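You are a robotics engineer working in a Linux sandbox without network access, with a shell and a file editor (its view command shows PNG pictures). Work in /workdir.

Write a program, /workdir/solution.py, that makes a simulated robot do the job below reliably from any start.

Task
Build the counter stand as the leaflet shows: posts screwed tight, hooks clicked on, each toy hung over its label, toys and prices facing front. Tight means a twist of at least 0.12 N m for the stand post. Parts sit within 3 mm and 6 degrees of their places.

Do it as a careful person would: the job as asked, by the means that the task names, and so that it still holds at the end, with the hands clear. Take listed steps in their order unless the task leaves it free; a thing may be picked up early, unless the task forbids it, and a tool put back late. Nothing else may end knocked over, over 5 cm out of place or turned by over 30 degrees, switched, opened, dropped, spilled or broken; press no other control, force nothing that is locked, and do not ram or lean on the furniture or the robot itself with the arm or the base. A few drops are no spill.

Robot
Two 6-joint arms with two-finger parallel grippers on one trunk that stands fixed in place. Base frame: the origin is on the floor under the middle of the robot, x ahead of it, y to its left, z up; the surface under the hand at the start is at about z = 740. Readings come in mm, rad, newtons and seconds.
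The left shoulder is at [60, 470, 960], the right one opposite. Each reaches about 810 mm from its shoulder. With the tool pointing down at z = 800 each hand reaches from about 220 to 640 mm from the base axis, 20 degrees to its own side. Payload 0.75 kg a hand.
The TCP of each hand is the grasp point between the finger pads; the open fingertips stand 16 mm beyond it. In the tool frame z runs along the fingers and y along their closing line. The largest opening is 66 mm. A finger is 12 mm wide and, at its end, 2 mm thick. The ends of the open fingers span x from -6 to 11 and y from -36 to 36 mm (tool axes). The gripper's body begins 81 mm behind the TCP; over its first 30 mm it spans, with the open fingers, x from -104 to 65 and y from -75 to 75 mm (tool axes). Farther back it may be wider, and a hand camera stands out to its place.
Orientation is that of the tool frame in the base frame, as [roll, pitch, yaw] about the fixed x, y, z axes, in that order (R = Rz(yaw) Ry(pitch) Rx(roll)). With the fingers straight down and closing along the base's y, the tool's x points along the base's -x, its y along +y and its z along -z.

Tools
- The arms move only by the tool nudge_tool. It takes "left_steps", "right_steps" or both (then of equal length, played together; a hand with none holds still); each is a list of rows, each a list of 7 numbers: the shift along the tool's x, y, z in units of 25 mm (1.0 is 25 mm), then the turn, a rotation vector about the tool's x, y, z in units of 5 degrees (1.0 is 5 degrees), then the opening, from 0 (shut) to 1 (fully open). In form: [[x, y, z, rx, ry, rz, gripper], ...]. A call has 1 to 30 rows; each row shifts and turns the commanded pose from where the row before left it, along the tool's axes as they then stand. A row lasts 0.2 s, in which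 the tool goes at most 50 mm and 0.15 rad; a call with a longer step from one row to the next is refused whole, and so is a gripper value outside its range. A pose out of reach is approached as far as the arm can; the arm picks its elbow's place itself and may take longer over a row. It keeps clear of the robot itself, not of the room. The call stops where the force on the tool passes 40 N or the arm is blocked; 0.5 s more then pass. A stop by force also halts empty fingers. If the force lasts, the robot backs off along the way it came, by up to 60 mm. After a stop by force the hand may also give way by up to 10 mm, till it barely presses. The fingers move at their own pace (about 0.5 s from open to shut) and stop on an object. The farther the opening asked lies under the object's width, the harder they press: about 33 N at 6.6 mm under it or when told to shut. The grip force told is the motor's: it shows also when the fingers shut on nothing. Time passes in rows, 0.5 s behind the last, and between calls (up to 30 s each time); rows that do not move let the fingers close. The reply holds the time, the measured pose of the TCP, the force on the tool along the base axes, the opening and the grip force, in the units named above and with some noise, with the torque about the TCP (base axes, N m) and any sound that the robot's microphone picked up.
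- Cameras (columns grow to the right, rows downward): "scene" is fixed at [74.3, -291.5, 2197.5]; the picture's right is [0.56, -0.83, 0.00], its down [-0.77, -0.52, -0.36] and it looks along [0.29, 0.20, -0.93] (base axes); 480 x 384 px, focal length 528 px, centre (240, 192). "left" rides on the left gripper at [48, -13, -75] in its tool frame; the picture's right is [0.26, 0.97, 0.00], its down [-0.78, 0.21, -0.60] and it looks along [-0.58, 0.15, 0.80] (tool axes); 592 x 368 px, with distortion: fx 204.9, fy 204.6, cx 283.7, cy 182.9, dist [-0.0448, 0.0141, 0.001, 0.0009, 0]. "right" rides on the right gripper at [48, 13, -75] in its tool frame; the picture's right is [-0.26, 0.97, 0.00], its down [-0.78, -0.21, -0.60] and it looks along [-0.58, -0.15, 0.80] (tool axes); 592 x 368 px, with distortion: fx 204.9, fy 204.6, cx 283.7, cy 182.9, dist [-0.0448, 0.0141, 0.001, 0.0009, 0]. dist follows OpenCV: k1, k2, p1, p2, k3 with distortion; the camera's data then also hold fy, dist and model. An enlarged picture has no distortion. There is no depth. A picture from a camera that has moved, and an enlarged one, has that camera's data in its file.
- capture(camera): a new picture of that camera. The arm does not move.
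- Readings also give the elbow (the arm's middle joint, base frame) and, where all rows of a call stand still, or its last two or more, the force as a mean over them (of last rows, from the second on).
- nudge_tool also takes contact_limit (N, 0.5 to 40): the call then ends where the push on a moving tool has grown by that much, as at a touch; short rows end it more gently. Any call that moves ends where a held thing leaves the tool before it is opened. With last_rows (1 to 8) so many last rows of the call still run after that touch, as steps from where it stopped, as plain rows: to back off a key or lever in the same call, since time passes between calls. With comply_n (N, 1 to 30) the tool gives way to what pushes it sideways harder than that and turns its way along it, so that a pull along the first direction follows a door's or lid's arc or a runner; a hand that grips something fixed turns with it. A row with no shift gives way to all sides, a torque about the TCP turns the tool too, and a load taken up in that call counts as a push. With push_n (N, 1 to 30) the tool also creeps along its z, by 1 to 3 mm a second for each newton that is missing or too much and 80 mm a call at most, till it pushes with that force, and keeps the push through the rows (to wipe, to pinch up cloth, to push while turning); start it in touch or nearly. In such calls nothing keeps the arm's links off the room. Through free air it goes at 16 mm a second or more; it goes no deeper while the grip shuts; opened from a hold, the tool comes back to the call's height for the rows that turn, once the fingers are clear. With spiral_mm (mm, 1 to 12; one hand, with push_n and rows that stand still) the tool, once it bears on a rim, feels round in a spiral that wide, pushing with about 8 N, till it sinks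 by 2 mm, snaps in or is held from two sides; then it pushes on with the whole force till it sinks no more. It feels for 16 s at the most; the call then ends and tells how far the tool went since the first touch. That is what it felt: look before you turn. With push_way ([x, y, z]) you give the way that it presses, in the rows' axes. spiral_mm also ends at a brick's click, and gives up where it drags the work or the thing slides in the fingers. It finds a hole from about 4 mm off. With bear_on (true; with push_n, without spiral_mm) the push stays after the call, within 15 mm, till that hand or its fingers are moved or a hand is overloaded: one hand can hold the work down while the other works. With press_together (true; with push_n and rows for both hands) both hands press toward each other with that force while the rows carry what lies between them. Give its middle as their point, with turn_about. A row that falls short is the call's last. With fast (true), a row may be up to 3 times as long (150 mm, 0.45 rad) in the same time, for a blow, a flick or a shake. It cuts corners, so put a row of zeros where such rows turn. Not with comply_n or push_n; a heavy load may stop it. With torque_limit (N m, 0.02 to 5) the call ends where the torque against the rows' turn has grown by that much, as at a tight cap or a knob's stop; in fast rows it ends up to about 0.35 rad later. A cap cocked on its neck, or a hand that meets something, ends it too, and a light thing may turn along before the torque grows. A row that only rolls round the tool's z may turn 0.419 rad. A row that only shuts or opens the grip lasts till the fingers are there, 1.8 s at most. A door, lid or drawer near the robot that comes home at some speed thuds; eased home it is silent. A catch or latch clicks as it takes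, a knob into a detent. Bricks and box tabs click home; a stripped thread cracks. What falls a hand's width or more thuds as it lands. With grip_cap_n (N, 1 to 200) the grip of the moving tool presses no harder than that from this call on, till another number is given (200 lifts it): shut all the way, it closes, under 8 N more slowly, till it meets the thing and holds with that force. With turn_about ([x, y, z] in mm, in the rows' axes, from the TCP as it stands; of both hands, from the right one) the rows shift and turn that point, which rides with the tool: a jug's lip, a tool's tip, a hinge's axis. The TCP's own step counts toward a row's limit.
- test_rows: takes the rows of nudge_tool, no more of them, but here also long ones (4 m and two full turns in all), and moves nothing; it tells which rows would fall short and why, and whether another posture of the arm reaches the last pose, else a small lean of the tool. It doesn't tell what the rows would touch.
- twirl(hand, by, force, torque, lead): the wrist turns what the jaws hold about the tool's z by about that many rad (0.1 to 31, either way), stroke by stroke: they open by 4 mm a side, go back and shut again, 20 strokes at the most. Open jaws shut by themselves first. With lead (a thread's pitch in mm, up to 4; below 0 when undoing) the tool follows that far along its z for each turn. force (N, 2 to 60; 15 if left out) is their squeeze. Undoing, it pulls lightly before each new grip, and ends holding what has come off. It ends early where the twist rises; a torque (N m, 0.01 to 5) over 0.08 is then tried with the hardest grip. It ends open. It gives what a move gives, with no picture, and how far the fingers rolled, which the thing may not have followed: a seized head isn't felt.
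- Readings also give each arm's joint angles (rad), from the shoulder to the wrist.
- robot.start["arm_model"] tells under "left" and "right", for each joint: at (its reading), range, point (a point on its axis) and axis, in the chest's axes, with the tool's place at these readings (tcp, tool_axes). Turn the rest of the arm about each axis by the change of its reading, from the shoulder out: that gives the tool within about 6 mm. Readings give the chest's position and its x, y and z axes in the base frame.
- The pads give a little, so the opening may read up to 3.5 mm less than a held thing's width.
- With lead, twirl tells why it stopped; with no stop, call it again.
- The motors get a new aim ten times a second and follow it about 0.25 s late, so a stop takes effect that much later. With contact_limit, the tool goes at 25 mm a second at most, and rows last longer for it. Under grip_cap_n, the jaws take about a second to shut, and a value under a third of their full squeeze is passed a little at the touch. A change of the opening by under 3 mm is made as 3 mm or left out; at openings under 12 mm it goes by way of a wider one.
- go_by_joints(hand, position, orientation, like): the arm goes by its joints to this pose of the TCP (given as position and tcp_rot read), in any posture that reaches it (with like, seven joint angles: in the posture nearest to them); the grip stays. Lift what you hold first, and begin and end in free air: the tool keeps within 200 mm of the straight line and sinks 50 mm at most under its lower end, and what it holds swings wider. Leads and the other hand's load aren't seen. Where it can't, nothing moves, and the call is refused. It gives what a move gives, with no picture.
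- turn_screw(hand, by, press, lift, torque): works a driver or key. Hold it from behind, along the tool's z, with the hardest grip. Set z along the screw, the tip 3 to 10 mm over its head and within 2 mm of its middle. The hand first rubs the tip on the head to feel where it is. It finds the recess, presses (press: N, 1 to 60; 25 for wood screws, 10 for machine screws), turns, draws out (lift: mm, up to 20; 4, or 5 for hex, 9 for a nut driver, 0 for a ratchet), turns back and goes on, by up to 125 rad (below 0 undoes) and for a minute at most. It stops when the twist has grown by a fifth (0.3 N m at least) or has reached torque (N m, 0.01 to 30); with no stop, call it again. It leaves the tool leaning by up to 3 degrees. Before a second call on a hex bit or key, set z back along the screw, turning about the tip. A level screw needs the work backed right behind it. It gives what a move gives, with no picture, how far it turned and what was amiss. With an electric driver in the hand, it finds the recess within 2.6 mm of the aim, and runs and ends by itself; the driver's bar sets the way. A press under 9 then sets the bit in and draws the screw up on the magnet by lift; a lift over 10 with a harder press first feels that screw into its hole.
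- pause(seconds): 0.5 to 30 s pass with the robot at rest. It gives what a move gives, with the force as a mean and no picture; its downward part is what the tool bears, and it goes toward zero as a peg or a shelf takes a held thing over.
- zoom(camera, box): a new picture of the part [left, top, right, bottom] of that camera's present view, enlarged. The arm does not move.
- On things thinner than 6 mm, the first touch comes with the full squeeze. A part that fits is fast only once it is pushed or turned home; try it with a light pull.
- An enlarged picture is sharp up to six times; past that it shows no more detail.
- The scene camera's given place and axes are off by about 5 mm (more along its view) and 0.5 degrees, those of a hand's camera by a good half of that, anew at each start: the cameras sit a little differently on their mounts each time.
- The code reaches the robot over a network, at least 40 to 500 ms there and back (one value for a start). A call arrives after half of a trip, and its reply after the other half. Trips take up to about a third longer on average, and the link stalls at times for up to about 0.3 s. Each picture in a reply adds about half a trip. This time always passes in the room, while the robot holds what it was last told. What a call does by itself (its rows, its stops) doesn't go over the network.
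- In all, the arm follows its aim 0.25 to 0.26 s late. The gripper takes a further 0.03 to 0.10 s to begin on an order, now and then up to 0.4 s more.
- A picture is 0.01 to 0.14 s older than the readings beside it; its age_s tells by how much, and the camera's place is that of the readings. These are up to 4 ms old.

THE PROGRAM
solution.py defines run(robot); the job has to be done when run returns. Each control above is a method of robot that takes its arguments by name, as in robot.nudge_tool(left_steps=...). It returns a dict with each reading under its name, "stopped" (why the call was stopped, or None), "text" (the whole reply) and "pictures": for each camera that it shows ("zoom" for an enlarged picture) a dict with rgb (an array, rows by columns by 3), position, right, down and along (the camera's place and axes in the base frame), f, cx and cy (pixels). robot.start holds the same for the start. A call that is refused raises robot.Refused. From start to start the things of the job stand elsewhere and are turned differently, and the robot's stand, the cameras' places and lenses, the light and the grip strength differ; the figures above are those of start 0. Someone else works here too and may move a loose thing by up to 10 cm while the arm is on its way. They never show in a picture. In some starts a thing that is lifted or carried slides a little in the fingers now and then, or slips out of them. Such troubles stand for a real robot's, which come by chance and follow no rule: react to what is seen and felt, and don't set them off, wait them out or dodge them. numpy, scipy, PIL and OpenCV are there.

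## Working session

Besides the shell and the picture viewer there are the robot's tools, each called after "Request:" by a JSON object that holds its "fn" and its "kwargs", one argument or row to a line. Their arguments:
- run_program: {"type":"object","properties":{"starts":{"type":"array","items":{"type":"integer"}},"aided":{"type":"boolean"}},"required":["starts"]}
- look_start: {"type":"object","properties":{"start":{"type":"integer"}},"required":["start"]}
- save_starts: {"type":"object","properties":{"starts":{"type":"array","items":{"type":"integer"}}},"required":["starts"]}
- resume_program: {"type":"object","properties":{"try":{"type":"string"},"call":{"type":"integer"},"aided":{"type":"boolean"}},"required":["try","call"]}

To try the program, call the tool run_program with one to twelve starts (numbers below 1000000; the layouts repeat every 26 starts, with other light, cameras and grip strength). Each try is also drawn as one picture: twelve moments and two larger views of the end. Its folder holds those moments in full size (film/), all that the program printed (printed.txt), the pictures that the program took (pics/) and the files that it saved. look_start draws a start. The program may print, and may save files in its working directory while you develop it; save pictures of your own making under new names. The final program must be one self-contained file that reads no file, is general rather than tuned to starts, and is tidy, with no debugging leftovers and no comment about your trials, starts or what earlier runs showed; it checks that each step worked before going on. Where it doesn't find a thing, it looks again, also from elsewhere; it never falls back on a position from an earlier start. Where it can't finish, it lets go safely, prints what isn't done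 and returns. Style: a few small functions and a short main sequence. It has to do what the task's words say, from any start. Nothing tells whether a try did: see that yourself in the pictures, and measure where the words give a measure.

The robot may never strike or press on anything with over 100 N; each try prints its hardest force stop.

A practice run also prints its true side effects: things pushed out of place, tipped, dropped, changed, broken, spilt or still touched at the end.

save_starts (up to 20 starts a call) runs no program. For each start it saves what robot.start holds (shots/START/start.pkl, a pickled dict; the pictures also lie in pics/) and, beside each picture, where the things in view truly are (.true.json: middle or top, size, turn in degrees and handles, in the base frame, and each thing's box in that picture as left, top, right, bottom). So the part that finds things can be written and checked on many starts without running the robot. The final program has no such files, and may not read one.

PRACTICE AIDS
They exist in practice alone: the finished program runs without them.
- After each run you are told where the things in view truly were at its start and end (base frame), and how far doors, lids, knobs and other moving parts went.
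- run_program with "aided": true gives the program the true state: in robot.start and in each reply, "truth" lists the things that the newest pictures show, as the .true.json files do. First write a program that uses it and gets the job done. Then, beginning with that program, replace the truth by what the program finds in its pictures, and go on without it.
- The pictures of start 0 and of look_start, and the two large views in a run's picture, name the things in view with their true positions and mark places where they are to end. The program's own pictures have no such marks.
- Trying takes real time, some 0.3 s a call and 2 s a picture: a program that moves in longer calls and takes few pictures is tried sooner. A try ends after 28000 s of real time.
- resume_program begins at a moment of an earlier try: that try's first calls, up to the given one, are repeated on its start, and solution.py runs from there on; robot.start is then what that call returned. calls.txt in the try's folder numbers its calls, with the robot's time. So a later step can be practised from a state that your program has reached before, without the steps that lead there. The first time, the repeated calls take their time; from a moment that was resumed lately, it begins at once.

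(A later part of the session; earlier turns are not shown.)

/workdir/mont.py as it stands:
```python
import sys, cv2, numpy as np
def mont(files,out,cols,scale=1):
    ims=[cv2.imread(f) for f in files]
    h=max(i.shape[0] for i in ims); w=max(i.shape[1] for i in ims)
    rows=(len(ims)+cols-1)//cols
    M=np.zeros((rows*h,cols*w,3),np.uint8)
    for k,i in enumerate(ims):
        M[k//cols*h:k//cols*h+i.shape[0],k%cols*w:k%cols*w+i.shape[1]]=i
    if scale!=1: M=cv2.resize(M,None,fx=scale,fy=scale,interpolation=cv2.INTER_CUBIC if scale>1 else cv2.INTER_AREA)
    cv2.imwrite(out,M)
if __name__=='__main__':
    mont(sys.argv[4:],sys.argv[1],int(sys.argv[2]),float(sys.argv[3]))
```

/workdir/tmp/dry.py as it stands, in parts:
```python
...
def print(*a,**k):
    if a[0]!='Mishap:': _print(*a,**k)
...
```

View /workdir/tmp/m.png

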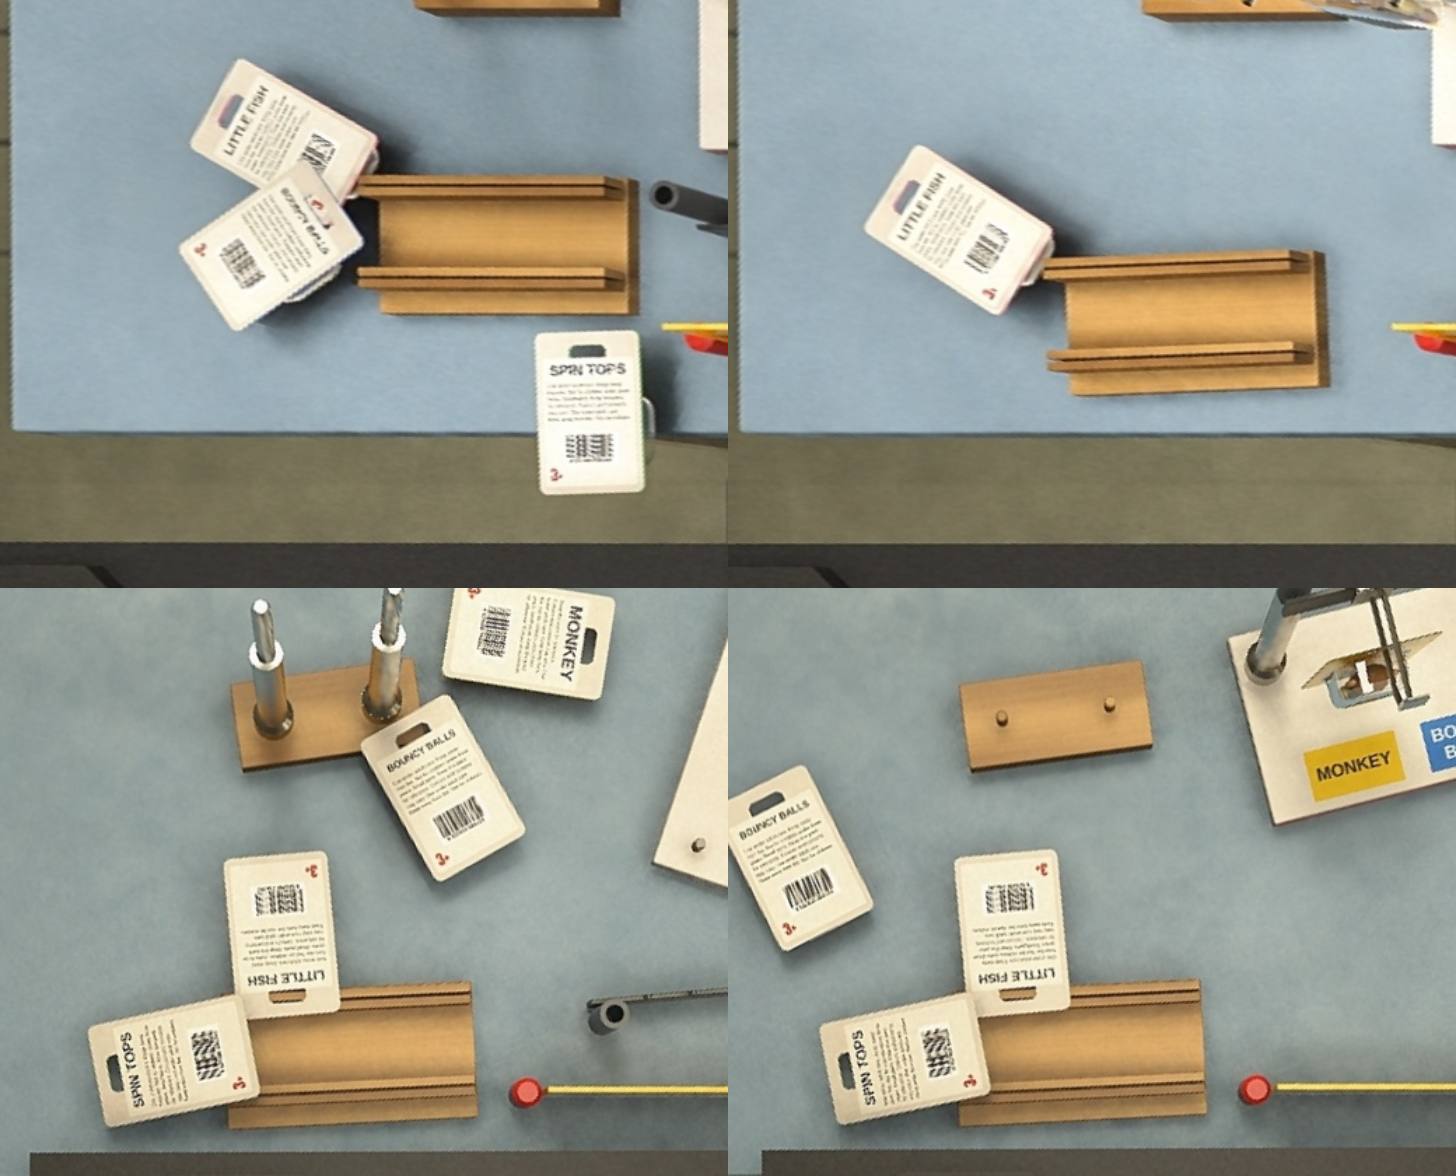

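View /workdir/tmp/m2.png

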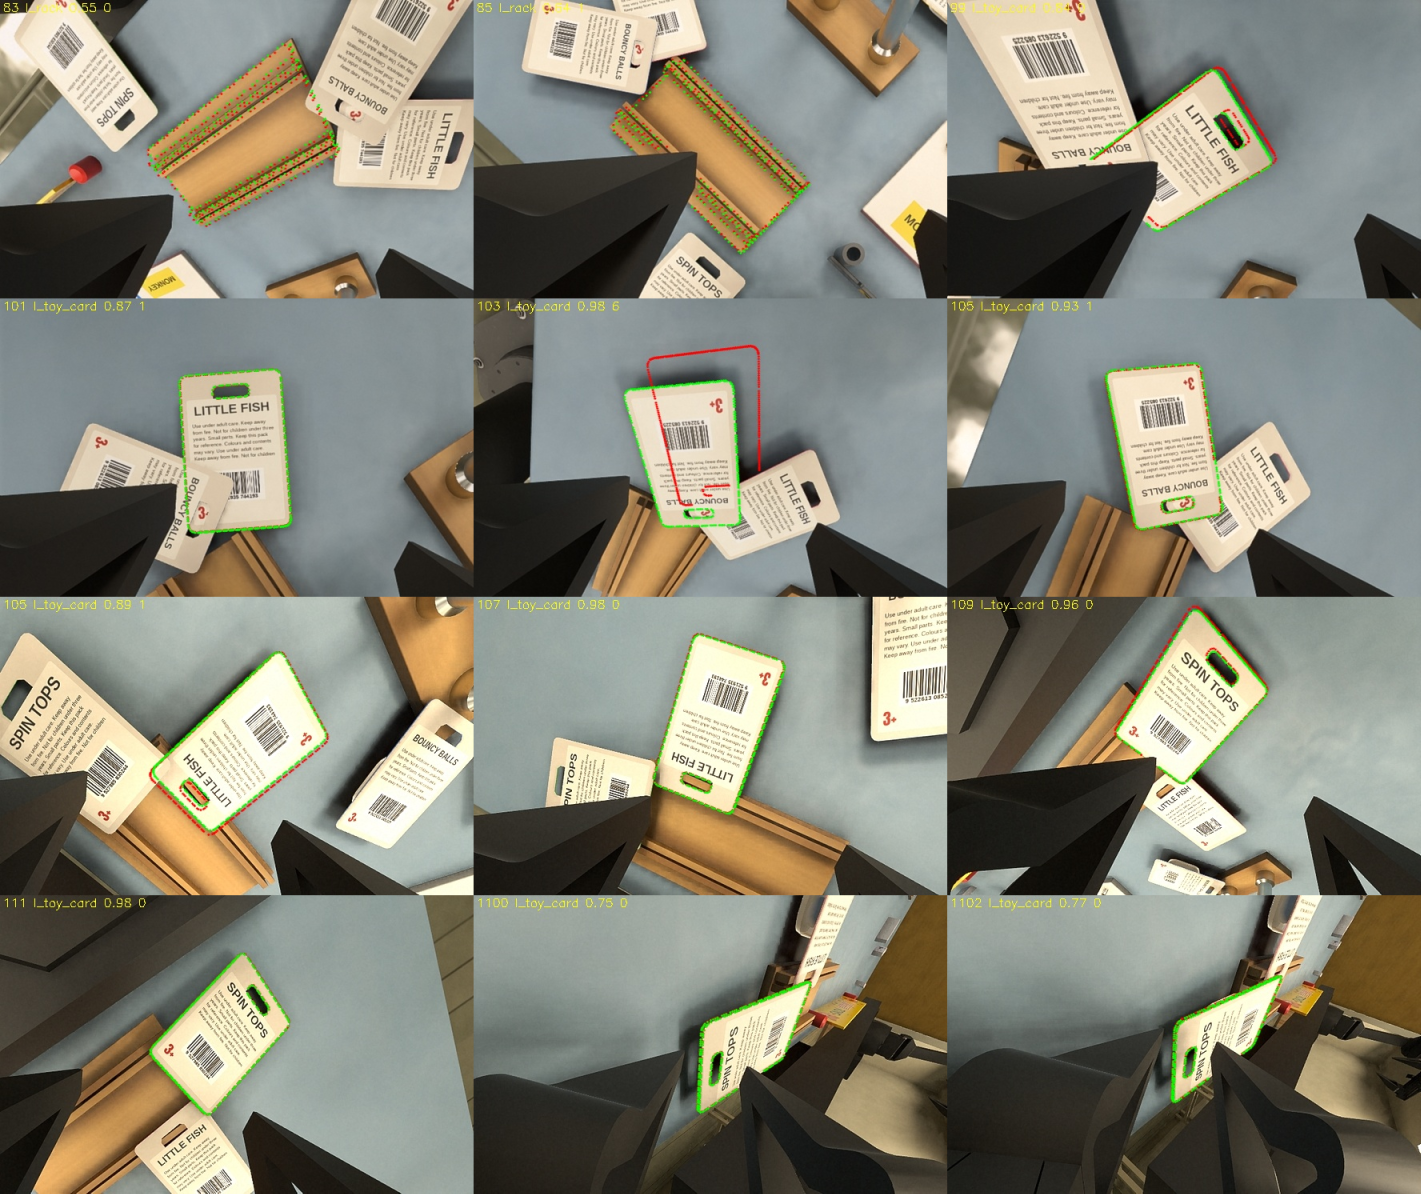

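```bash
cd /workdir && for s in 74 65 51; do echo == $s; ./lg 042_start$s 'TOW|ASIDE|MISHAP|BADBODY|MISSING|DOWN|INSTALL (toy|bar)|CRASH|PULL|PICK (toy|bar)|CONFIRM (toy|bar).*True' 130 | head -70; done
```

```text
== 74
70 CONFIRM bar True [434.34 45.65 768]
99 CONFIRM toy card True [444.54 578.2 751.93]
103 CONFIRM toy card True [389.37 41.86 754.4]
146 CONFIRM toy card True [535.15 435.9 772.87]
158 CONFIRM toy card True [485.73 430.48 770.27]
167 BADBODY pink toy card [535.0, 439.0, 751.0] toy card [0 1 21.] tilt 90 0 dyaw 0
167 MISSING []
167 ASIDE header [296.62 164.07 771.13]
176 DOWN header 47 -11.9 40 [687 527 741.] [0 0 1.]
183 ASIDE toy card [390.25 39.95 754.15]
183 PICK toy card 0 4 0 109 3.5 59 [37.34 0 -57.28] [-0.87 0 0.5]
193 PULL [inf inf inf 31.75 33.21 20.2 -28.79 -45.79 inf -18.71 24.33 38.34 42.33 34.4 29.43 32.47]
195 DOWN toy card 55 -0.6 21 [542 315 772.] [0.52 0.83 -0.22]
224 CONFIRM toy card True [532.53 336.59 753.06]
224 ASIDE price holder [365.42 -71.57 753.28]
234 DOWN price holder 500 -14.6 45 [440 -412 741.] [0 0 1.]
241 ASIDE bar [434.83 44.2 767.02]
241 PICK bar 0 0 0 24 1.2 104 [-6.2 -11.75 18.79] [0.34 0 -0.94]
253 MISHAP the bar is not where it was [16.5, 24.3]
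256 ASIDE bar [438.67 44.21 766.91]
276 CONFIRM bar True [396.99 56.13 763.43]
276 PICK bar 0 0 0 80 2.5 81 [-3.5 -4.25 11] [0 -1 0.]
289 MISHAP there is no room to put the bar down [21.6, 24.3]
292 DOWN bar 92 -10.0 45 [363 40 772.] [-0.08 0.99 -0.08]
298 TOW [1, 7, 3, 3, 5, 5, 3] 28 -5.0 [675.57 172.05] 175
314 TOWED 5 106 [570.9 135.53] -180 [577.33 140.64] 179
315 ASIDE bar [384.57 42.89 767.66]
315 PICK bar 0 0 0 79 2.1 47 [3.5 -4.25 11] [0 -1 0.]
321 MISHAP the bar is not where it was [35.4, 24.3]
324 ASIDE bar [384.66 42.85 767.64]
344 CONFIRM bar True [379.53 44.3 755.94]
344 PICK bar 1 0 0 140 10.9 49 [-172 5.79 32.42] [0 -0.98 0.17]
356 DOWN bar 8 -3.7 24 [516 -485 755.] [0 1 0.]
357 MISHAP stopped in row 10 (right hand): the held thing left the tool; the commanded pose is now the measured one [66.0, 0.0]
361 TOW [5, 7, 5, 3, 5, 5, 7] 23 -7.2 [578.62 141.73] -180
373 TOWED 7 159 [466.33 47.6] -164 [472.08 53.55] -164
374 TOW [7, 3, 7, 7, 26, 24, 20] 18 -4.4 [475.06 50.13] -165
391 TOWED 4 91 [434.42 -13.21] -155 [428.5 -11.02] -156
392 TOW [24, 24, 22, 24, 22, 22, 11] 14 -3.7 [430.93 -13.68] -157
410 TOWED 6 143 [398.16 51.21] -132 [392.82 47.84] -133
411 TOW [11, 11, 9, 9, 9, 11, 9] 8 -7.4 [391.15 47.34] -133
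424 TOWED 7 162 [468.34 13.45] -105 [463.6 20.94] -106
425 TOW [22, 20] 2 -2.0 [473.15 20.88] -109
438 TOWED 2 45 [461.6 46.42] -101 [457.66 40.13] -101
800 INSTALL bar 2 0
821 CONFIRM bar True [296.09 -173.91 752.31]
821 PICK bar 1 0 0 141 17.6 12 [-172 7.01 39.32] [0 -0.98 0.17]
840 MISHAP stopped in row 6 (right hand): the held thing left the tool; the commanded pose is now the measured one [66.0, 0.0]
845 INSTALL bar 2 1
872 CONFIRM bar True [679.99 504.84 754.45]
872 PICK bar 0 0 0 109 8.1 6 [88.5 -19.25 11] [0 1 0.]
877 MISHAP the bar is not where it was [34.8, 12.9]
880 INSTALL bar 2 2
902 CONFIRM bar True [400.3 89.19 767.18]
902 PICK bar 1 0 0 221 16.9 44 [172 1.07 44.31] [0 0.34 -0.94]
910 MISHAP the bar is not where it was [66.0, 33.0]
912 INSTALL bar 2 3
940 CONFIRM bar True [683.74 524.9 767.56]
940 PICK bar 0 0 0 0 inf 0 [-91.2 -11.75 18.79] [0.34 0 -0.94]
940 MISHAP no hand gets at the bar [66.0, 33.0]
943 INSTALL bar 2 4
943 PICK bar 0 0 0 0 inf 0 [-91.2 -11.75 18.79] [0.34 0 -0.94]
943 MISHAP no hand gets at the bar [66.0, 33.0]
944 ASIDE header [687.54 526.61 774.93]
952 PULL [inf inf inf inf -48.46 -15.9 50.17 59.1 35.85 45.88 30.83 -11.15 -56.05 -22.56 inf inf]
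954 DOWN header 20 -5.0 18 [696 457 741.] [0 0 1.]
960 INSTALL bar 2 5
960 PICK bar 0 0 0 52 16.1 30 [84.62 -11.75 21.18] [-0.34 0 -0.94]
966 MISHAP the bar is not where it was [17.1, 33.0]
969 INSTALL bar 2 6
== 65
73 CONFIRM bar True [417.08 25.84 766.79]
100 CONFIRM toy card True [546.95 477.77 752.89]
104 CONFIRM toy card True [479.82 309.73 752.67]
110 CONFIRM toy card True [584.2 166.42 763.2]
176 CONFIRM toy card True [311.55 377.46 771.97]
176 MISSING []
203 ASIDE toy card [585.12 166.92 762.6]
203 PICK toy card 0 4 0 14 3.4 26 [-31.61 0 54.28] [0.87 0 -0.5]
213 DOWN toy card 212 -10.6 45 [376 524 775.] [-0.28 0.94 0.21]
513 INSTALL bar 2 0
513 PICK bar 0 0 0 46 10.0 104 [48.2 -11.75 18.79] [-0.34 0 -0.94]
775 INSTALL toy card 9 0
775 PICK toy card 0 1 0 11 2.4 138 [-33.28 0 52.61] [0.5 0 -0.87]
789 MISHAP the toy card is not where it was [20.4, 0.0]
792 INSTALL toy card 9 1
812 CONFIRM toy card True [381.53 550.16 752.34]
812 PICK toy card 0 3 0 11 3.3 125 [-33.28 0 52.61] [0.5 0 -0.87]
853 INSTALL toy card 10 0
853 PICK toy card 0 6 0 10 7.9 147 [-27.22 0 56.11] [0.5 0 -0.87]
895 INSTALL toy card 7 0
895 PICK toy card 0 6 0 34 9.1 117 [-35.12 0 33.18] [0.97 0 0.26]
956 INSTALL toy card 8 0
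956 PICK toy card 0 3 0 112 7.8 117 [38.28 0 -56.34] [-0.5 0 0.87]
968 MISHAP the left hand is held up [22.1, 14.3]
971 INSTALL toy card 8 1
971 PICK toy card 0 3 0 112 7.8 116 [38.28 0 -56.34] [-0.5 0 0.87]
985 MISHAP the left hand is held up [21.4, 14.3]
988 INSTALL toy card 8 2
988 PICK toy card 0 3 0 108 7.8 119 [40.84 0 -51.22] [-0.87 0 0.5]
995 MISHAP the toy card is not where it was [23.8, 14.3]
998 INSTALL toy card 8 3
1018 CONFIRM toy card True [482.49 313.7 752.34]
1018 PICK toy card 0 3 0 110 7.9 110 [39.9 0 -53.95] [-0.71 0 0.71]
1066 DOWN toy card 379 -9.3 45 [489 476 771.] [0.08 0.87 -0.49]
1076 MISHAP the toy card does not show in the fingers [13.9, 66.0]
1079 INSTALL toy card 8 4
1099 CONFIRM toy card True [538.71 331.91 752.69]
1099 PICK toy card 0 3 0 110 7.9 101 [39.9 0 -53.95] [-0.71 0 0.71]
1110 MISHAP the left hand is held up [22.4, 66.0]
1113 INSTALL toy card 8 5
1113 PICK toy card 0 3 0 108 7.9 101 [40.84 0 -51.22] [-0.87 0 0.5]
1128 MISHAP the left hand is held up [22.4, 66.0]
1131 INSTALL toy card 8 6
1131 PICK toy card 0 3 0 112 7.9 99 [38.28 0 -56.34] [-0.5 0 0.87]
1137 MISHAP the toy card is not where it was [24.1, 66.0]
== 51
69 CONFIRM bar True [349.31 103.39 766.48]
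96 CONFIRM toy card True [369.13 597.65 752.28]
100 CONFIRM toy card True [445.2 355.36 752.34]
104 CONFIRM toy card True [257.73 437.43 755.31]
144 CONFIRM toy card True [472.9 436.07 752.81]
144 MISSING []
445 INSTALL bar 2 0
445 PICK bar 0 0 0 23 2.8 118 [-2.48 -11.75 20.85] [0.62 0 -0.79]
706 INSTALL toy card 7 0
706 PICK toy card 0 5 0 31 4.2 127 [-35.12 0 30.82] [0.97 0 -0.26]
749 INSTALL toy card 10 0
749 PICK toy card 0 4 0 46 12.5 67 [-39.9 0 -53.95] [0.71 0 0.71]
760 PULL [17.22 -8.77 -22.8 -42.82 -53.84 -47.84 -18.77 25.38 43.53 70.64 100.56 98.42 107.27 62.2 54.19 36.19]
803 MISHAP stopped in row 8 (right hand): the arm was blocked; the commanded pose is now the measured one [14.3, 0.3]
810 INSTALL toy card 10 1
839 MISHAP the left hand is held up [12.4, 4.1]
843 INSTALL toy card 10 2
856 MISHAP the left hand is held up [13.5, 2.2]
860 INSTALL toy card 10 3
873 MISHAP the left hand is held up [14.0, 1.1]
877 DOWN toy card 297 -6.6 45 [402 -329 779.] [0.61 0.74 -0.29]
885 INSTALL toy card 10 4
885 PICK toy card 1 1 0 96 6.3 231 [34.5 0 35.5] [-1 0 -0.]
892 MISHAP the toy card is not where it was [15.1, 20.5]
895 INSTALL toy card 10 5
914 CONFIRM toy card True [405.89 -414.73 751.23]
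914 PICK toy card 1 4 0 119 8.5 113 [23.9 0 -58.24] [0.26 0 0.97]
926 MISHAP the toy card is not where it was [15.1, 22.7]
928 INSTALL toy card 8 0
928 PICK toy card 0 4 0 18 11.9 97 [-34.5 0 50.5] [1 0 -0.]
935 MISHAP the toy card is not where it was [24.0, 24.0]
937 INSTALL toy card 8 1
1066 MISHAP the toy card is nowhere to be seen [65.6, 65.9]
1068 INSTALL toy card 8 2
1219 MISHAP the toy card is nowhere to be seen [65.6, 65.9]
1221 INSTALL toy card 8 3
1330 MISHAP the toy card is nowhere to be seen [65.6, 65.9]
1333 INSTALL toy card 8 4
1446 MISHAP the toy card is nowhere to be seen [65.6, 65.9]
1448 INSTALL toy card 8 5
1545 MISHAP the toy card is nowhere to be seen [65.6, 65.9]
1548 INSTALL toy card 8 6
1645 MISHAP the toy card is nowhere to be seen [65.6, 65.9]
```

```bash
cd /workdir && ./lg 042_start65 '.' 170 956 970 | grep -v PRINT; ./lg 042_start65 '.' 170 1018 1070 | grep -v PRINT; cat > fm <<'E'
#!/bin/bash
# usage: fm RUN from-to [from-to ...]   (env P=regex, N=max, C=cols, S=scale)
d=runs/$1; shift
files=""
for r in "$@"; do a=${r%-*}; b=${r#*-}; files="$files $(ls $d/fits/*.jpg | grep -E "${P:-.}" | awk -F/ -v a=$a -v b=$b '{n=substr($4,1,4)+0; if (n>=a&&n<=b) print}')"; done
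python mont.py ${O:-tmp/m.png} ${C:-3} ${S:-0.75} $(echo $files | tr ' ' '\n' | head -${N:-12})
E
chmod +x fm; P=card ./fm 042_start65 957-968 992-995 1040-1066
```

```text
956 fit r_hook ok 0.80 sur 4.1 inno [-0.2 0 -1.1 -0.1 0.4 -0.2] at [544.9 -78.9 918]
956 fit r_toy_card ok 0.76 sur 2.6 inno [-0.6 -1.3 0.8 0.3 0 1] at [539.8 -78.4 853.5]
956 SITS toy card ([[-1.0, -2.0, 0.4]], [0.3, -0.3, 0.2])
956 CHECKPOINT 956
956 INSTALL toy card 8 0
956 PICK toy card 0 3 0 112 7.8 117 [38.28 0 -56.34] [-0.5 0 0.87]
957 move r 4 6.9s tcp [39.8 -250.2 1123.9] miss [-0.7 -0.2 4.8] dq [2.4 -1.9 -14.8 1 9 2.1] F [0.8 -1.4 0.5] w 14.3
959 move l 3 5.1s tcp [382.2 279.2 787.2] miss [-1.8 3 -5.3] dq [1.6 12.7 6.1 7.8 -4.5 -15.8] F [-1.2 0.4 -1.4] w 23.8
960 move l 2 1.8s tcp [384.3 276.8 793] miss [1.5 0.9 0.1] dq [5.1 1 -1 4.4 0.3 -6.1] F [-0.4 0.7 0.1] w 23.8
961 fit l_toy_card ok 0.88 sur 0.7 inno [1.1 -0.3 -0.1 -0.2 0 -0.1] at [479.4 311 752.4]
962 move l 4 2.9s tcp [402.1 283.9 776.9] miss [-0.2 -0.7 -0.2] dq [-2 1.2 0.5 4 0.8 -2.8] F [-0.1 -1 0.4] w 23.8
963 fit l_toy_card ok 0.84 sur 0.1 inno [0 -0.2 0.1 0 0 -0.1] at [479.4 311.1 752.3]
964 move l 3 2.6s tcp [418.5 280.7 776.8] miss [2.5 -9.7 10] dq [-15 -19.5 -6.9 4.7 11.5 -4.6] F [-3.5 -0.7 15.7] w 22.8
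965 move l 3 2.0s tcp [418.6 280.8 776.7] miss [2.6 -9.5 9.9] dq [-15.4 -17.6 -6.6 7.9 14.4 -5.6] F [-3.3 -1.1 16.3] w 22.4
966 move l 3 2.0s tcp [418.9 281 776.7] miss [2.9 -9.3 9.9] dq [-15 -16.4 -7.2 9 16.3 -2.1] F [-3.2 -1.2 14.3] w 22.4
967 move l 3 2.1s tcp [419 281.2 776.6] miss [3 -9.1 9.8] dq [-14.9 -15.2 -6.7 11.7 18 3.6] F [-0.3 -1.6 11.9] w 22.4
968 move l 3 2.0s tcp [419.1 281.8 776.5] miss [3.1 -8.6 9.8] dq [-14.4 -14.3 -5.7 14.3 20 -6.4] F [-2.4 -1.6 12.9] w 22.1
968 MISHAP the left hand is held up [22.1, 14.3]
970 move l 3 8.6s tcp [35.9 251.7 1122.4] miss [-4.2 1.7 2.5] dq [-17.2 -16.5 3.6 -3.1 -9.4 4.3] F [0 -0.2 0.8] w 23.8
1018 fit l_toy_card ok 0.98 sur 0.7 inno [0.7 -0.1 -0.3 -0.1 0.2 0.2] at [482.5 313.7 752.3]
1018 CONFIRM toy card True [482.49 313.7 752.34]
1018 PICK toy card 0 3 0 110 7.9 110 [39.9 0 -53.95] [-0.71 0 0.71]
1020 move l 2 6.1s tcp [381 296.7 790.6] miss [-0.7 -0.1 -2.4] dq [-1.4 12.3 2.9 18.1 11.1 -22.2] F [-0.1 1.2 0.8] w 24.1
1021 fit l_toy_card ok 0.84 sur 0.9 inno [1.2 0 -0.5 -0.2 0 -0.3] at [481.4 314 752.3]
1022 move l 4 2.8s tcp [402 297.8 773.8] miss [-0.4 -0.7 -3.3] dq [-2.3 13.2 -3.2 6.2 5.1 -9.4] F [-0.1 -0.5 -1.4] w 24.1
1023 move l 2 1.8s tcp [401.5 299.5 775.6] miss [-0.9 1 -1.5] dq [-0.6 6.2 3.4 6 7 -9.2] F [-0.6 1.2 -0.9] w 24.1
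1024 move l 2 1.9s tcp [403 297.1 776.2] miss [0.5 -1.3 -0.9] dq [0.8 4.2 -2.1 10.4 0.7 -6.9] F [0.9 -1.1 -0.9] w 24.1
1025 fit l_toy_card ok 0.84 sur 0.3 inno [0 0 0.5 -0.1 0 -0.1] at [481.5 314.2 752.3]
1026 move l 3 2.6s tcp [420.8 294.9 772.5] miss [3.4 -4.8 5.8] dq [-5 -7.5 -6.1 4.7 11.8 -10.9] F [-1.5 -0.9 8.1] w 23.1
1027 move l 2 1.9s tcp [420.7 295.8 772.6] miss [3.3 -3.9 5.8] dq [-1.4 -12.2 -4.9 3.1 2.5 -3.2] F [0.1 -1.7 6.2] w 23.1
1028 move l 2 2.0s tcp [420.7 295.9 772.7] miss [3.3 -3.8 5.9] dq [-3.2 -10.6 -5.5 -0.3 6.7 0.8] F [-1.6 -1.6 10.5] w 22.8
1029 move l 2 1.9s tcp [420.6 296.2 772.7] miss [3.2 -3.5 5.9] dq [-3.5 -9.5 -4.7 0.1 10 -3.7] F [0 -1.1 9.7] w 22.8
1030 move l 2 1.8s tcp [420.6 296.2 772.7] miss [3.2 -3.5 6] dq [-3.8 -8.7 -4.1 1.8 12.7 -3] F [0 -1.2 9.4] w 22.8
1031 move l 5 2.3s tcp [436.3 298.4 795.5] miss [-1 0.8 -2.8] dq [1 6.3 1.5 4.5 -1 -1] F [0.4 -0.8 -1] w 24.1
1032 GRIP toy card 1.6 0.0 24.8
1033 move l 6 2.4s tcp [435.2 300.8 834.6] miss [-1 1.3 -0.7] dq [-0.5 -0.5 1.9 -9.3 -0.6 0.8] F [-0.7 1 -1.2] w 0.0
1033 SEAT inf
1033 HANDOVER toy card 4.4 [16 16 15 15 16 16 16 15 16 16 16 16.] [35.11 0 48.22] [-0.87 0 -0.5]
1035 move l 3 11.3s tcp [316 78 871.] miss [2.6 -0.6 1.2] dq [1.3 -1.1 3.2 -20.7 -3.6 36.2] F [-0.4 -0.1 -1.9] w 0.0
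1036 move r 2 4.5s tcp [263.3 37.9 946.2] miss [-1.3 -1.2 -2.8] dq [1.3 -0.7 9.7 1.3 -3.2 0.4] F [-1.1 -1.3 -0.3] w 14.3
1038 fit r_toy_card FAIL 0.19 sur 0.6 inno [0.1 -0.3 0.8 -1.3 1.3 2.3] at [315.2 14.5 847.2]
1039 move r 2 4.7s tcp [196.9 47.1 926.1] miss [-1.4 -0.3 -0.1] dq [2.4 -5.5 8.7 2 -5.8 3.1] F [0.4 1.3 0] w 66.0
1040 fit r_toy_card ok 0.60 sur 15.9 inno [-23.2 -5.5 -10.6 -2.6 0.9 14.7] at [307 35.1 808.1]
1041 fit l_toy_card FAIL 0.10 sur 0.3 inno [-0.7 -1.1 -0.4 0.7 -0.5 -0.1] at [307.2 34.3 808.5]
1041 SEAT inf
1041 HANDOVER toy card 4.4 [15 15 15 15 15 15 15 15 15 15 16 16.] [33.28 0 52.61] [-0.5 0 -0.87]
1042 move r 2 8.8s tcp [39.6 -249.4 1122.5] miss [-0.5 0.5 2.5] dq [4.7 6.8 -13.6 -3.2 12.2 0.2] F [-0.7 -2.1 -1.6] w 66.0
1043 move l 2 2.7s tcp [316 -26 893.2] miss [3.2 -0.6 5.9] dq [2.3 -7.4 -0.4 -14.4 2.2 23.2] F [-0.5 0.5 -0.3] w 0.0
1044 move r 2 3.9s tcp [240 -107.2 929.8] miss [-3 -3.9 -3.9] dq [4.6 -1.9 12.5 8.9 1.4 -11.7] F [-0.6 -1.4 -0.9] w 66.0
1045 fit r_toy_card FAIL 0.25 sur 0.1 inno [-0.5 -0.6 -0.1 0.5 -1 -0.1] at [302.4 -83.2 843]
1047 move r 3 9.5s tcp [347.4 -194.5 925.8] miss [1.9 -4.4 -3.5] dq [-9.7 4.3 0.8 -13.3 -2 12.6] F [0.2 0.1 -1.1] w 66.0
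1048 fit r_toy_card ok 0.75 sur 7.6 inno [-3.8 5.4 -14 7.6 -10.1 -13.2] at [303.4 -89 858.4]
1049 fit l_toy_card FAIL 0.19 sur 0.7 inno [0.5 -0.6 0.3 0 0.1 0.3] at [303.5 -89.4 858.9]
1049 SEAT inf
1049 HANDOVER toy card 4.4 [15 15 15 15 15 15 15 15 15 15 15 16.] [35.11 0 48.22] [-0.87 0 -0.5]
1051 move r 3 10.8s tcp [38.8 -248 1124.7] miss [-1 2 4.7] dq [3.1 3.6 -18.6 0.6 4.8 2.2] F [0.4 -0.1 0.9] w 66.0
1052 move l 2 2.7s tcp [318.2 22.4 903.5] miss [0.9 -1 1.4] dq [-1.3 -1 -1.3 -7.3 -1.6 19.9] F [-0.1 -0.3 0.5] w 0.0
1053 move r 2 4.2s tcp [277.3 -21.6 960.7] miss [-0.8 -2.9 -3.5] dq [-1.4 -4.7 19 4 -7 -0.6] F [-1.3 -3.6 -1.6] w 66.0
1054 fit r_toy_card FAIL 0.19 sur 0.6 inno [0.2 -1.4 -1.2 -0.1 -0.9 1.1] at [315 -40.9 868]
1055 move r 3 5.0s tcp [315.7 -30.4 1020.3] miss [1.4 0.6 -3.2] dq [-1.9 4.3 3.4 0.1 -7.5 -4.9] F [1.4 1.2 0.7] w 66.0
1056 fit r_toy_card ok 0.82 sur 14.3 inno [22.5 -16.8 15.8 -7.6 13.3 23.1] at [329.7 -36.9 873.2]
1057 fit l_toy_card FAIL 0.14 sur 4.2 inno [-11.3 1 -5.7 0 -14 -0.2] at [329.4 -37.5 873.7]
1057 SEAT inf
1057 HANDOVER toy card 4.4 [15 15 15 15 15 15 15 15 15 15 15 15.] [29.54 0 55.49] [-0.71 0 -0.71]
1058 move r 2 7.9s tcp [39.5 -250.6 1123] miss [-0.5 -0.6 3] dq [0.3 1.4 -11.3 2.7 11.5 4] F [-0.6 -2.2 -1.6] w 66.0
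1059 move l 4 2.6s tcp [425.3 66.4 921.5] miss [2.4 0.5 3.3] dq [3.1 -3.5 -4.3 -1.5 0.6 8.5] F [1.7 -1.1 0] w 0.0
1060 move r 2 4.5s tcp [357.9 -4.3 955.9] miss [-0.9 -0.3 -1.3] dq [-0.1 -3.9 11.7 -3.6 -13.2 -8.8] F [0 1.5 -0.8] w 66.0
1061 fit r_toy_card FAIL 0.25 sur 0.1 inno [0 -0.6 -0.8 0.7 0 0] at [449.2 7.5 897.7]
1062 move r 2 3.9s tcp [319.8 -37 893.9] miss [-0.9 -2.8 -2.9] dq [-2 -2.9 10.6 1.6 -7.8 -4.6] F [0.5 0.1 -0.1] w 66.0
1063 fit r_toy_card FAIL 0.43 sur 13.8 inno [1 1.8 -23.2 -14.6 -24.3 0.6] at [449 7.6 897.6]
1065 move r 4 11.4s tcp [437.1 -136.6 870.3] miss [1 -1.8 0.1] dq [-6 -1.2 -2.3 -9.7 -1 16.7] F [0.4 0.2 -0.9] w 66.0
1066 fit r_toy_card FAIL 0.28 sur 1.8 inno [3.8 -4.2 -0.8 7.6 4.6 -2.9] at [458.7 17.3 949.2]
1066 DOWN toy card 379 -9.3 45 [489 476 771.] [0.08 0.87 -0.49]
1068 move r 3 10.9s tcp [37.9 -250.7 1125.4] miss [-2.1 -0.7 5.4] dq [5.4 0.2 -18.7 5 14.7 -3.3] F [1.9 -0.6 0.9] w 66.0
1070 move l 3 8.2s tcp [457.6 531.3 842.1] miss [-1.2 0.6 -4.4] dq [3.8 13 -1.9 2.6 0.9 4.5] F [-0.6 -0.5 0.1] w 0.0
```

View /workdir/tmp/m.png

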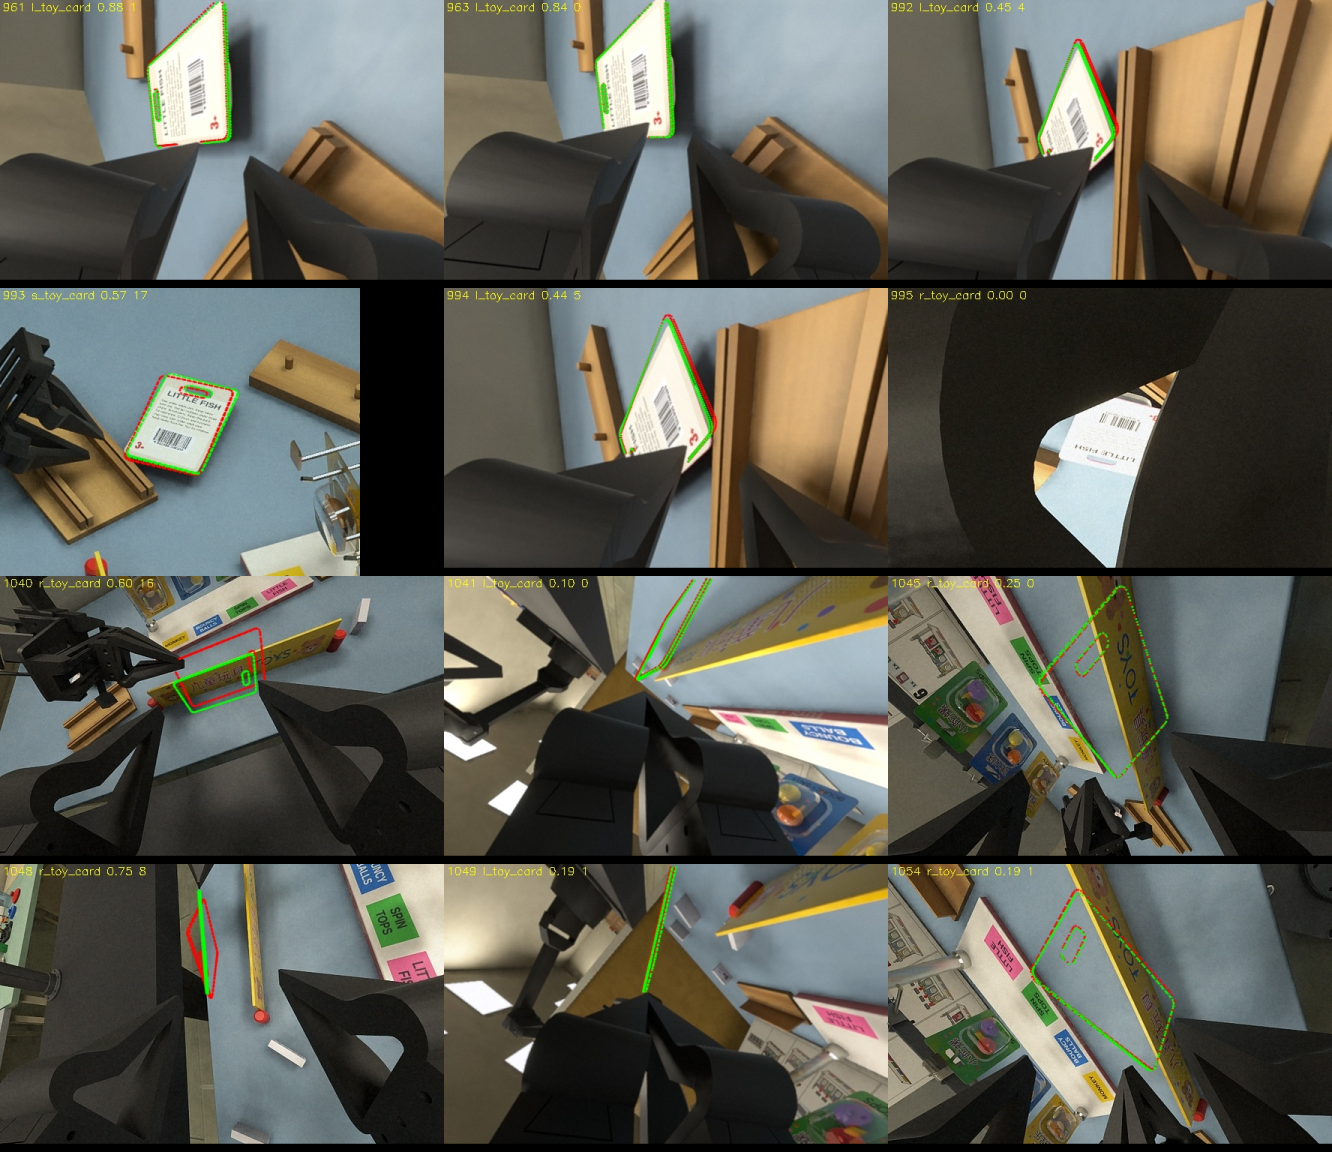

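```bash
cd /workdir && ./lg 042_start65 'CONFIRM rack|CAND rack' 170;  ./lg 042_start65 '.' 170 853 870 | grep -v PRINT; python - <<'E'
import cv2,numpy as np,glob
ims=[]
g=sorted(glob.glob('runs/042_start65/plan*.jpg'),key=lambda f:int(f.split('plan')[1][:-4])); print(g)
for f in g[1:5]:
    im=cv2.imread(f); ims.append(cv2.resize(im[280:800,180:800],None,fx=1.1,fy=1.1))
cv2.imwrite('tmp/m.png',np.vstack([np.hstack(ims[:2]),np.hstack(ims[2:])]))
E
```

```text
73 CAND rack 0.66 [0.63] [633 328 753.]
77 CONFIRM rack True [631.21 327.54 753]
77 CAND rack 0.75 [0.61] [530 -339 761.]
83 CONFIRM rack True [527.03 -339.1 760.76]
83 CAND rack 0.65 [0.65] [312 323 750.]
86 CONFIRM rack False [311.86 322.91 750]
86 CAND rack 0.42 [0.65] [312 323 750.]
88 CONFIRM rack False [311.85 322.99 750]
145 CAND rack 0.65 [0.65] [312 323 750.]
148 CONFIRM rack False [311.84 322.98 750]
148 CAND rack 0.42 [0.65] [312 323 750.]
150 CONFIRM rack False [311.86 322.98 750]
150 CAND rack 0.24 [0.21 0.19] [740 -395 750.]
154 CONFIRM rack False [735.15 -455.21 750]
154 CAND rack 0.23 [0.19] [672 405 750.]
159 CONFIRM rack False [671.66 405.1 750]
159 CAND rack 0.23 [0.19 0.15] [694 -311 750.]
165 CONFIRM rack True [694.31 -310.92 750]
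853 fit r_hook ok 0.65 sur 0.6 inno [-0.3 -0.2 -0.1 0 0 -0.2] at [542.3 91.1 918.9]
853 fit r_toy_card ok 0.78 sur 1.8 inno [1.5 0.1 0.2 -0.1 -2 0.2] at [538.6 90.8 854.2]
853 SITS toy card ([[-0.1, -1.2, 0.2]], [1.2, -3.0, 0.6])
853 CHECKPOINT 853
853 INSTALL toy card 10 0
853 PICK toy card 0 6 0 10 7.9 147 [-27.22 0 56.11] [0.5 0 -0.87]
854 move r 2 6.9s tcp [38.9 -249.9 1123.2] miss [-1.4 -0.1 3.1] dq [8 0.3 -10.9 -2 7.5 11.4] F [0.3 -1.9 -0.8] w 66.0
856 move l 2 4.0s tcp [403.3 367.7 817.8] miss [1.1 0.4 -1.7] dq [-1.4 3.1 -2.1 5.8 -5.5 -10.3] F [-4.3 0.4 0.5] w 27.2
857 fit l_toy_card ok 0.74 sur 0.2 inno [-0.4 0.1 -0.6 0 0 0] at [311.1 377.6 771.7]
858 move l 4 2.8s tcp [383.8 371.2 798.5] miss [0.5 1.5 -2] dq [1.8 0.1 4.2 5.2 -11.1 -2.8] F [-0.3 -1.5 -0.4] w 27.2
859 move l 2 1.9s tcp [386 369.6 800.9] miss [2.7 0 0.4] dq [0.7 -0.3 -6.8 2.4 -1.9 -1] F [1.8 0 -0.4] w 27.2
860 move l 2 1.8s tcp [383.4 370.1 799.3] miss [0.1 0.5 -1.1] dq [0.7 2.3 0.1 1.2 -2.4 1.7] F [2.1 -0.5 -0.2] w 27.2
861 fit l_toy_card ok 0.71 sur 0.2 inno [0.2 0.1 -0.2 0 0 0] at [310.9 377.7 771.8]
862 move l 3 2.6s tcp [371.2 371.6 786.8] miss [0.5 -0.3 -1] dq [-1.3 2.3 -1.9 1.4 -2.4 -0.6] F [-1.8 1.1 -0.5] w 27.2
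863 move l 5 2.5s tcp [343.9 376.5 813.7] miss [0.3 0.2 -0.8] dq [-0.6 0.5 0.8 2.3 -4.2 -3.2] F [-0.9 -0.3 -0.2] w 27.2
864 GRIP toy card 1.6 8.5 32.6
865 move l 6 2.4s tcp [341.7 377.1 857.1] miss [0.5 0.1 -0.8] dq [-0.5 2.8 -2 2 -0.7 -1.5] F [0.7 0.1 -0.5] w 0.3
865 SEAT 2.9
867 move l 3 8.6s tcp [468.4 31.7 920.4] miss [-3.8 -0.9 2.9] dq [-4.2 -10.8 10 -4.9 0 0.8] F [-2.4 1.9 -0.1] w 0.3
868 move r 2 4.9s tcp [432.5 -54.1 970.2] miss [0.8 -2.6 -1.6] dq [-4.6 -1.5 6.6 3.9 -2.1 -8.6] F [-0.1 0.3 -0.1] w 66.0
869 fit r_toy_card ok 0.69 sur 4.6 inno [-4.8 0 8.6 -0.6 -2.7 0.5] at [464.6 8.8 872.3]
870 fit l_toy_card ok 0.65 sur 0.6 inno [-0.4 0 -0.2 0.1 0.2 -0.2] at [464.3 8.4 872.4]
['runs/042_start65/plan20.jpg', 'runs/042_start65/plan59.jpg', 'runs/042_start65/plan807.jpg', 'runs/042_start65/plan1013.jpg', 'runs/042_start65/plan1094.jpg']
```

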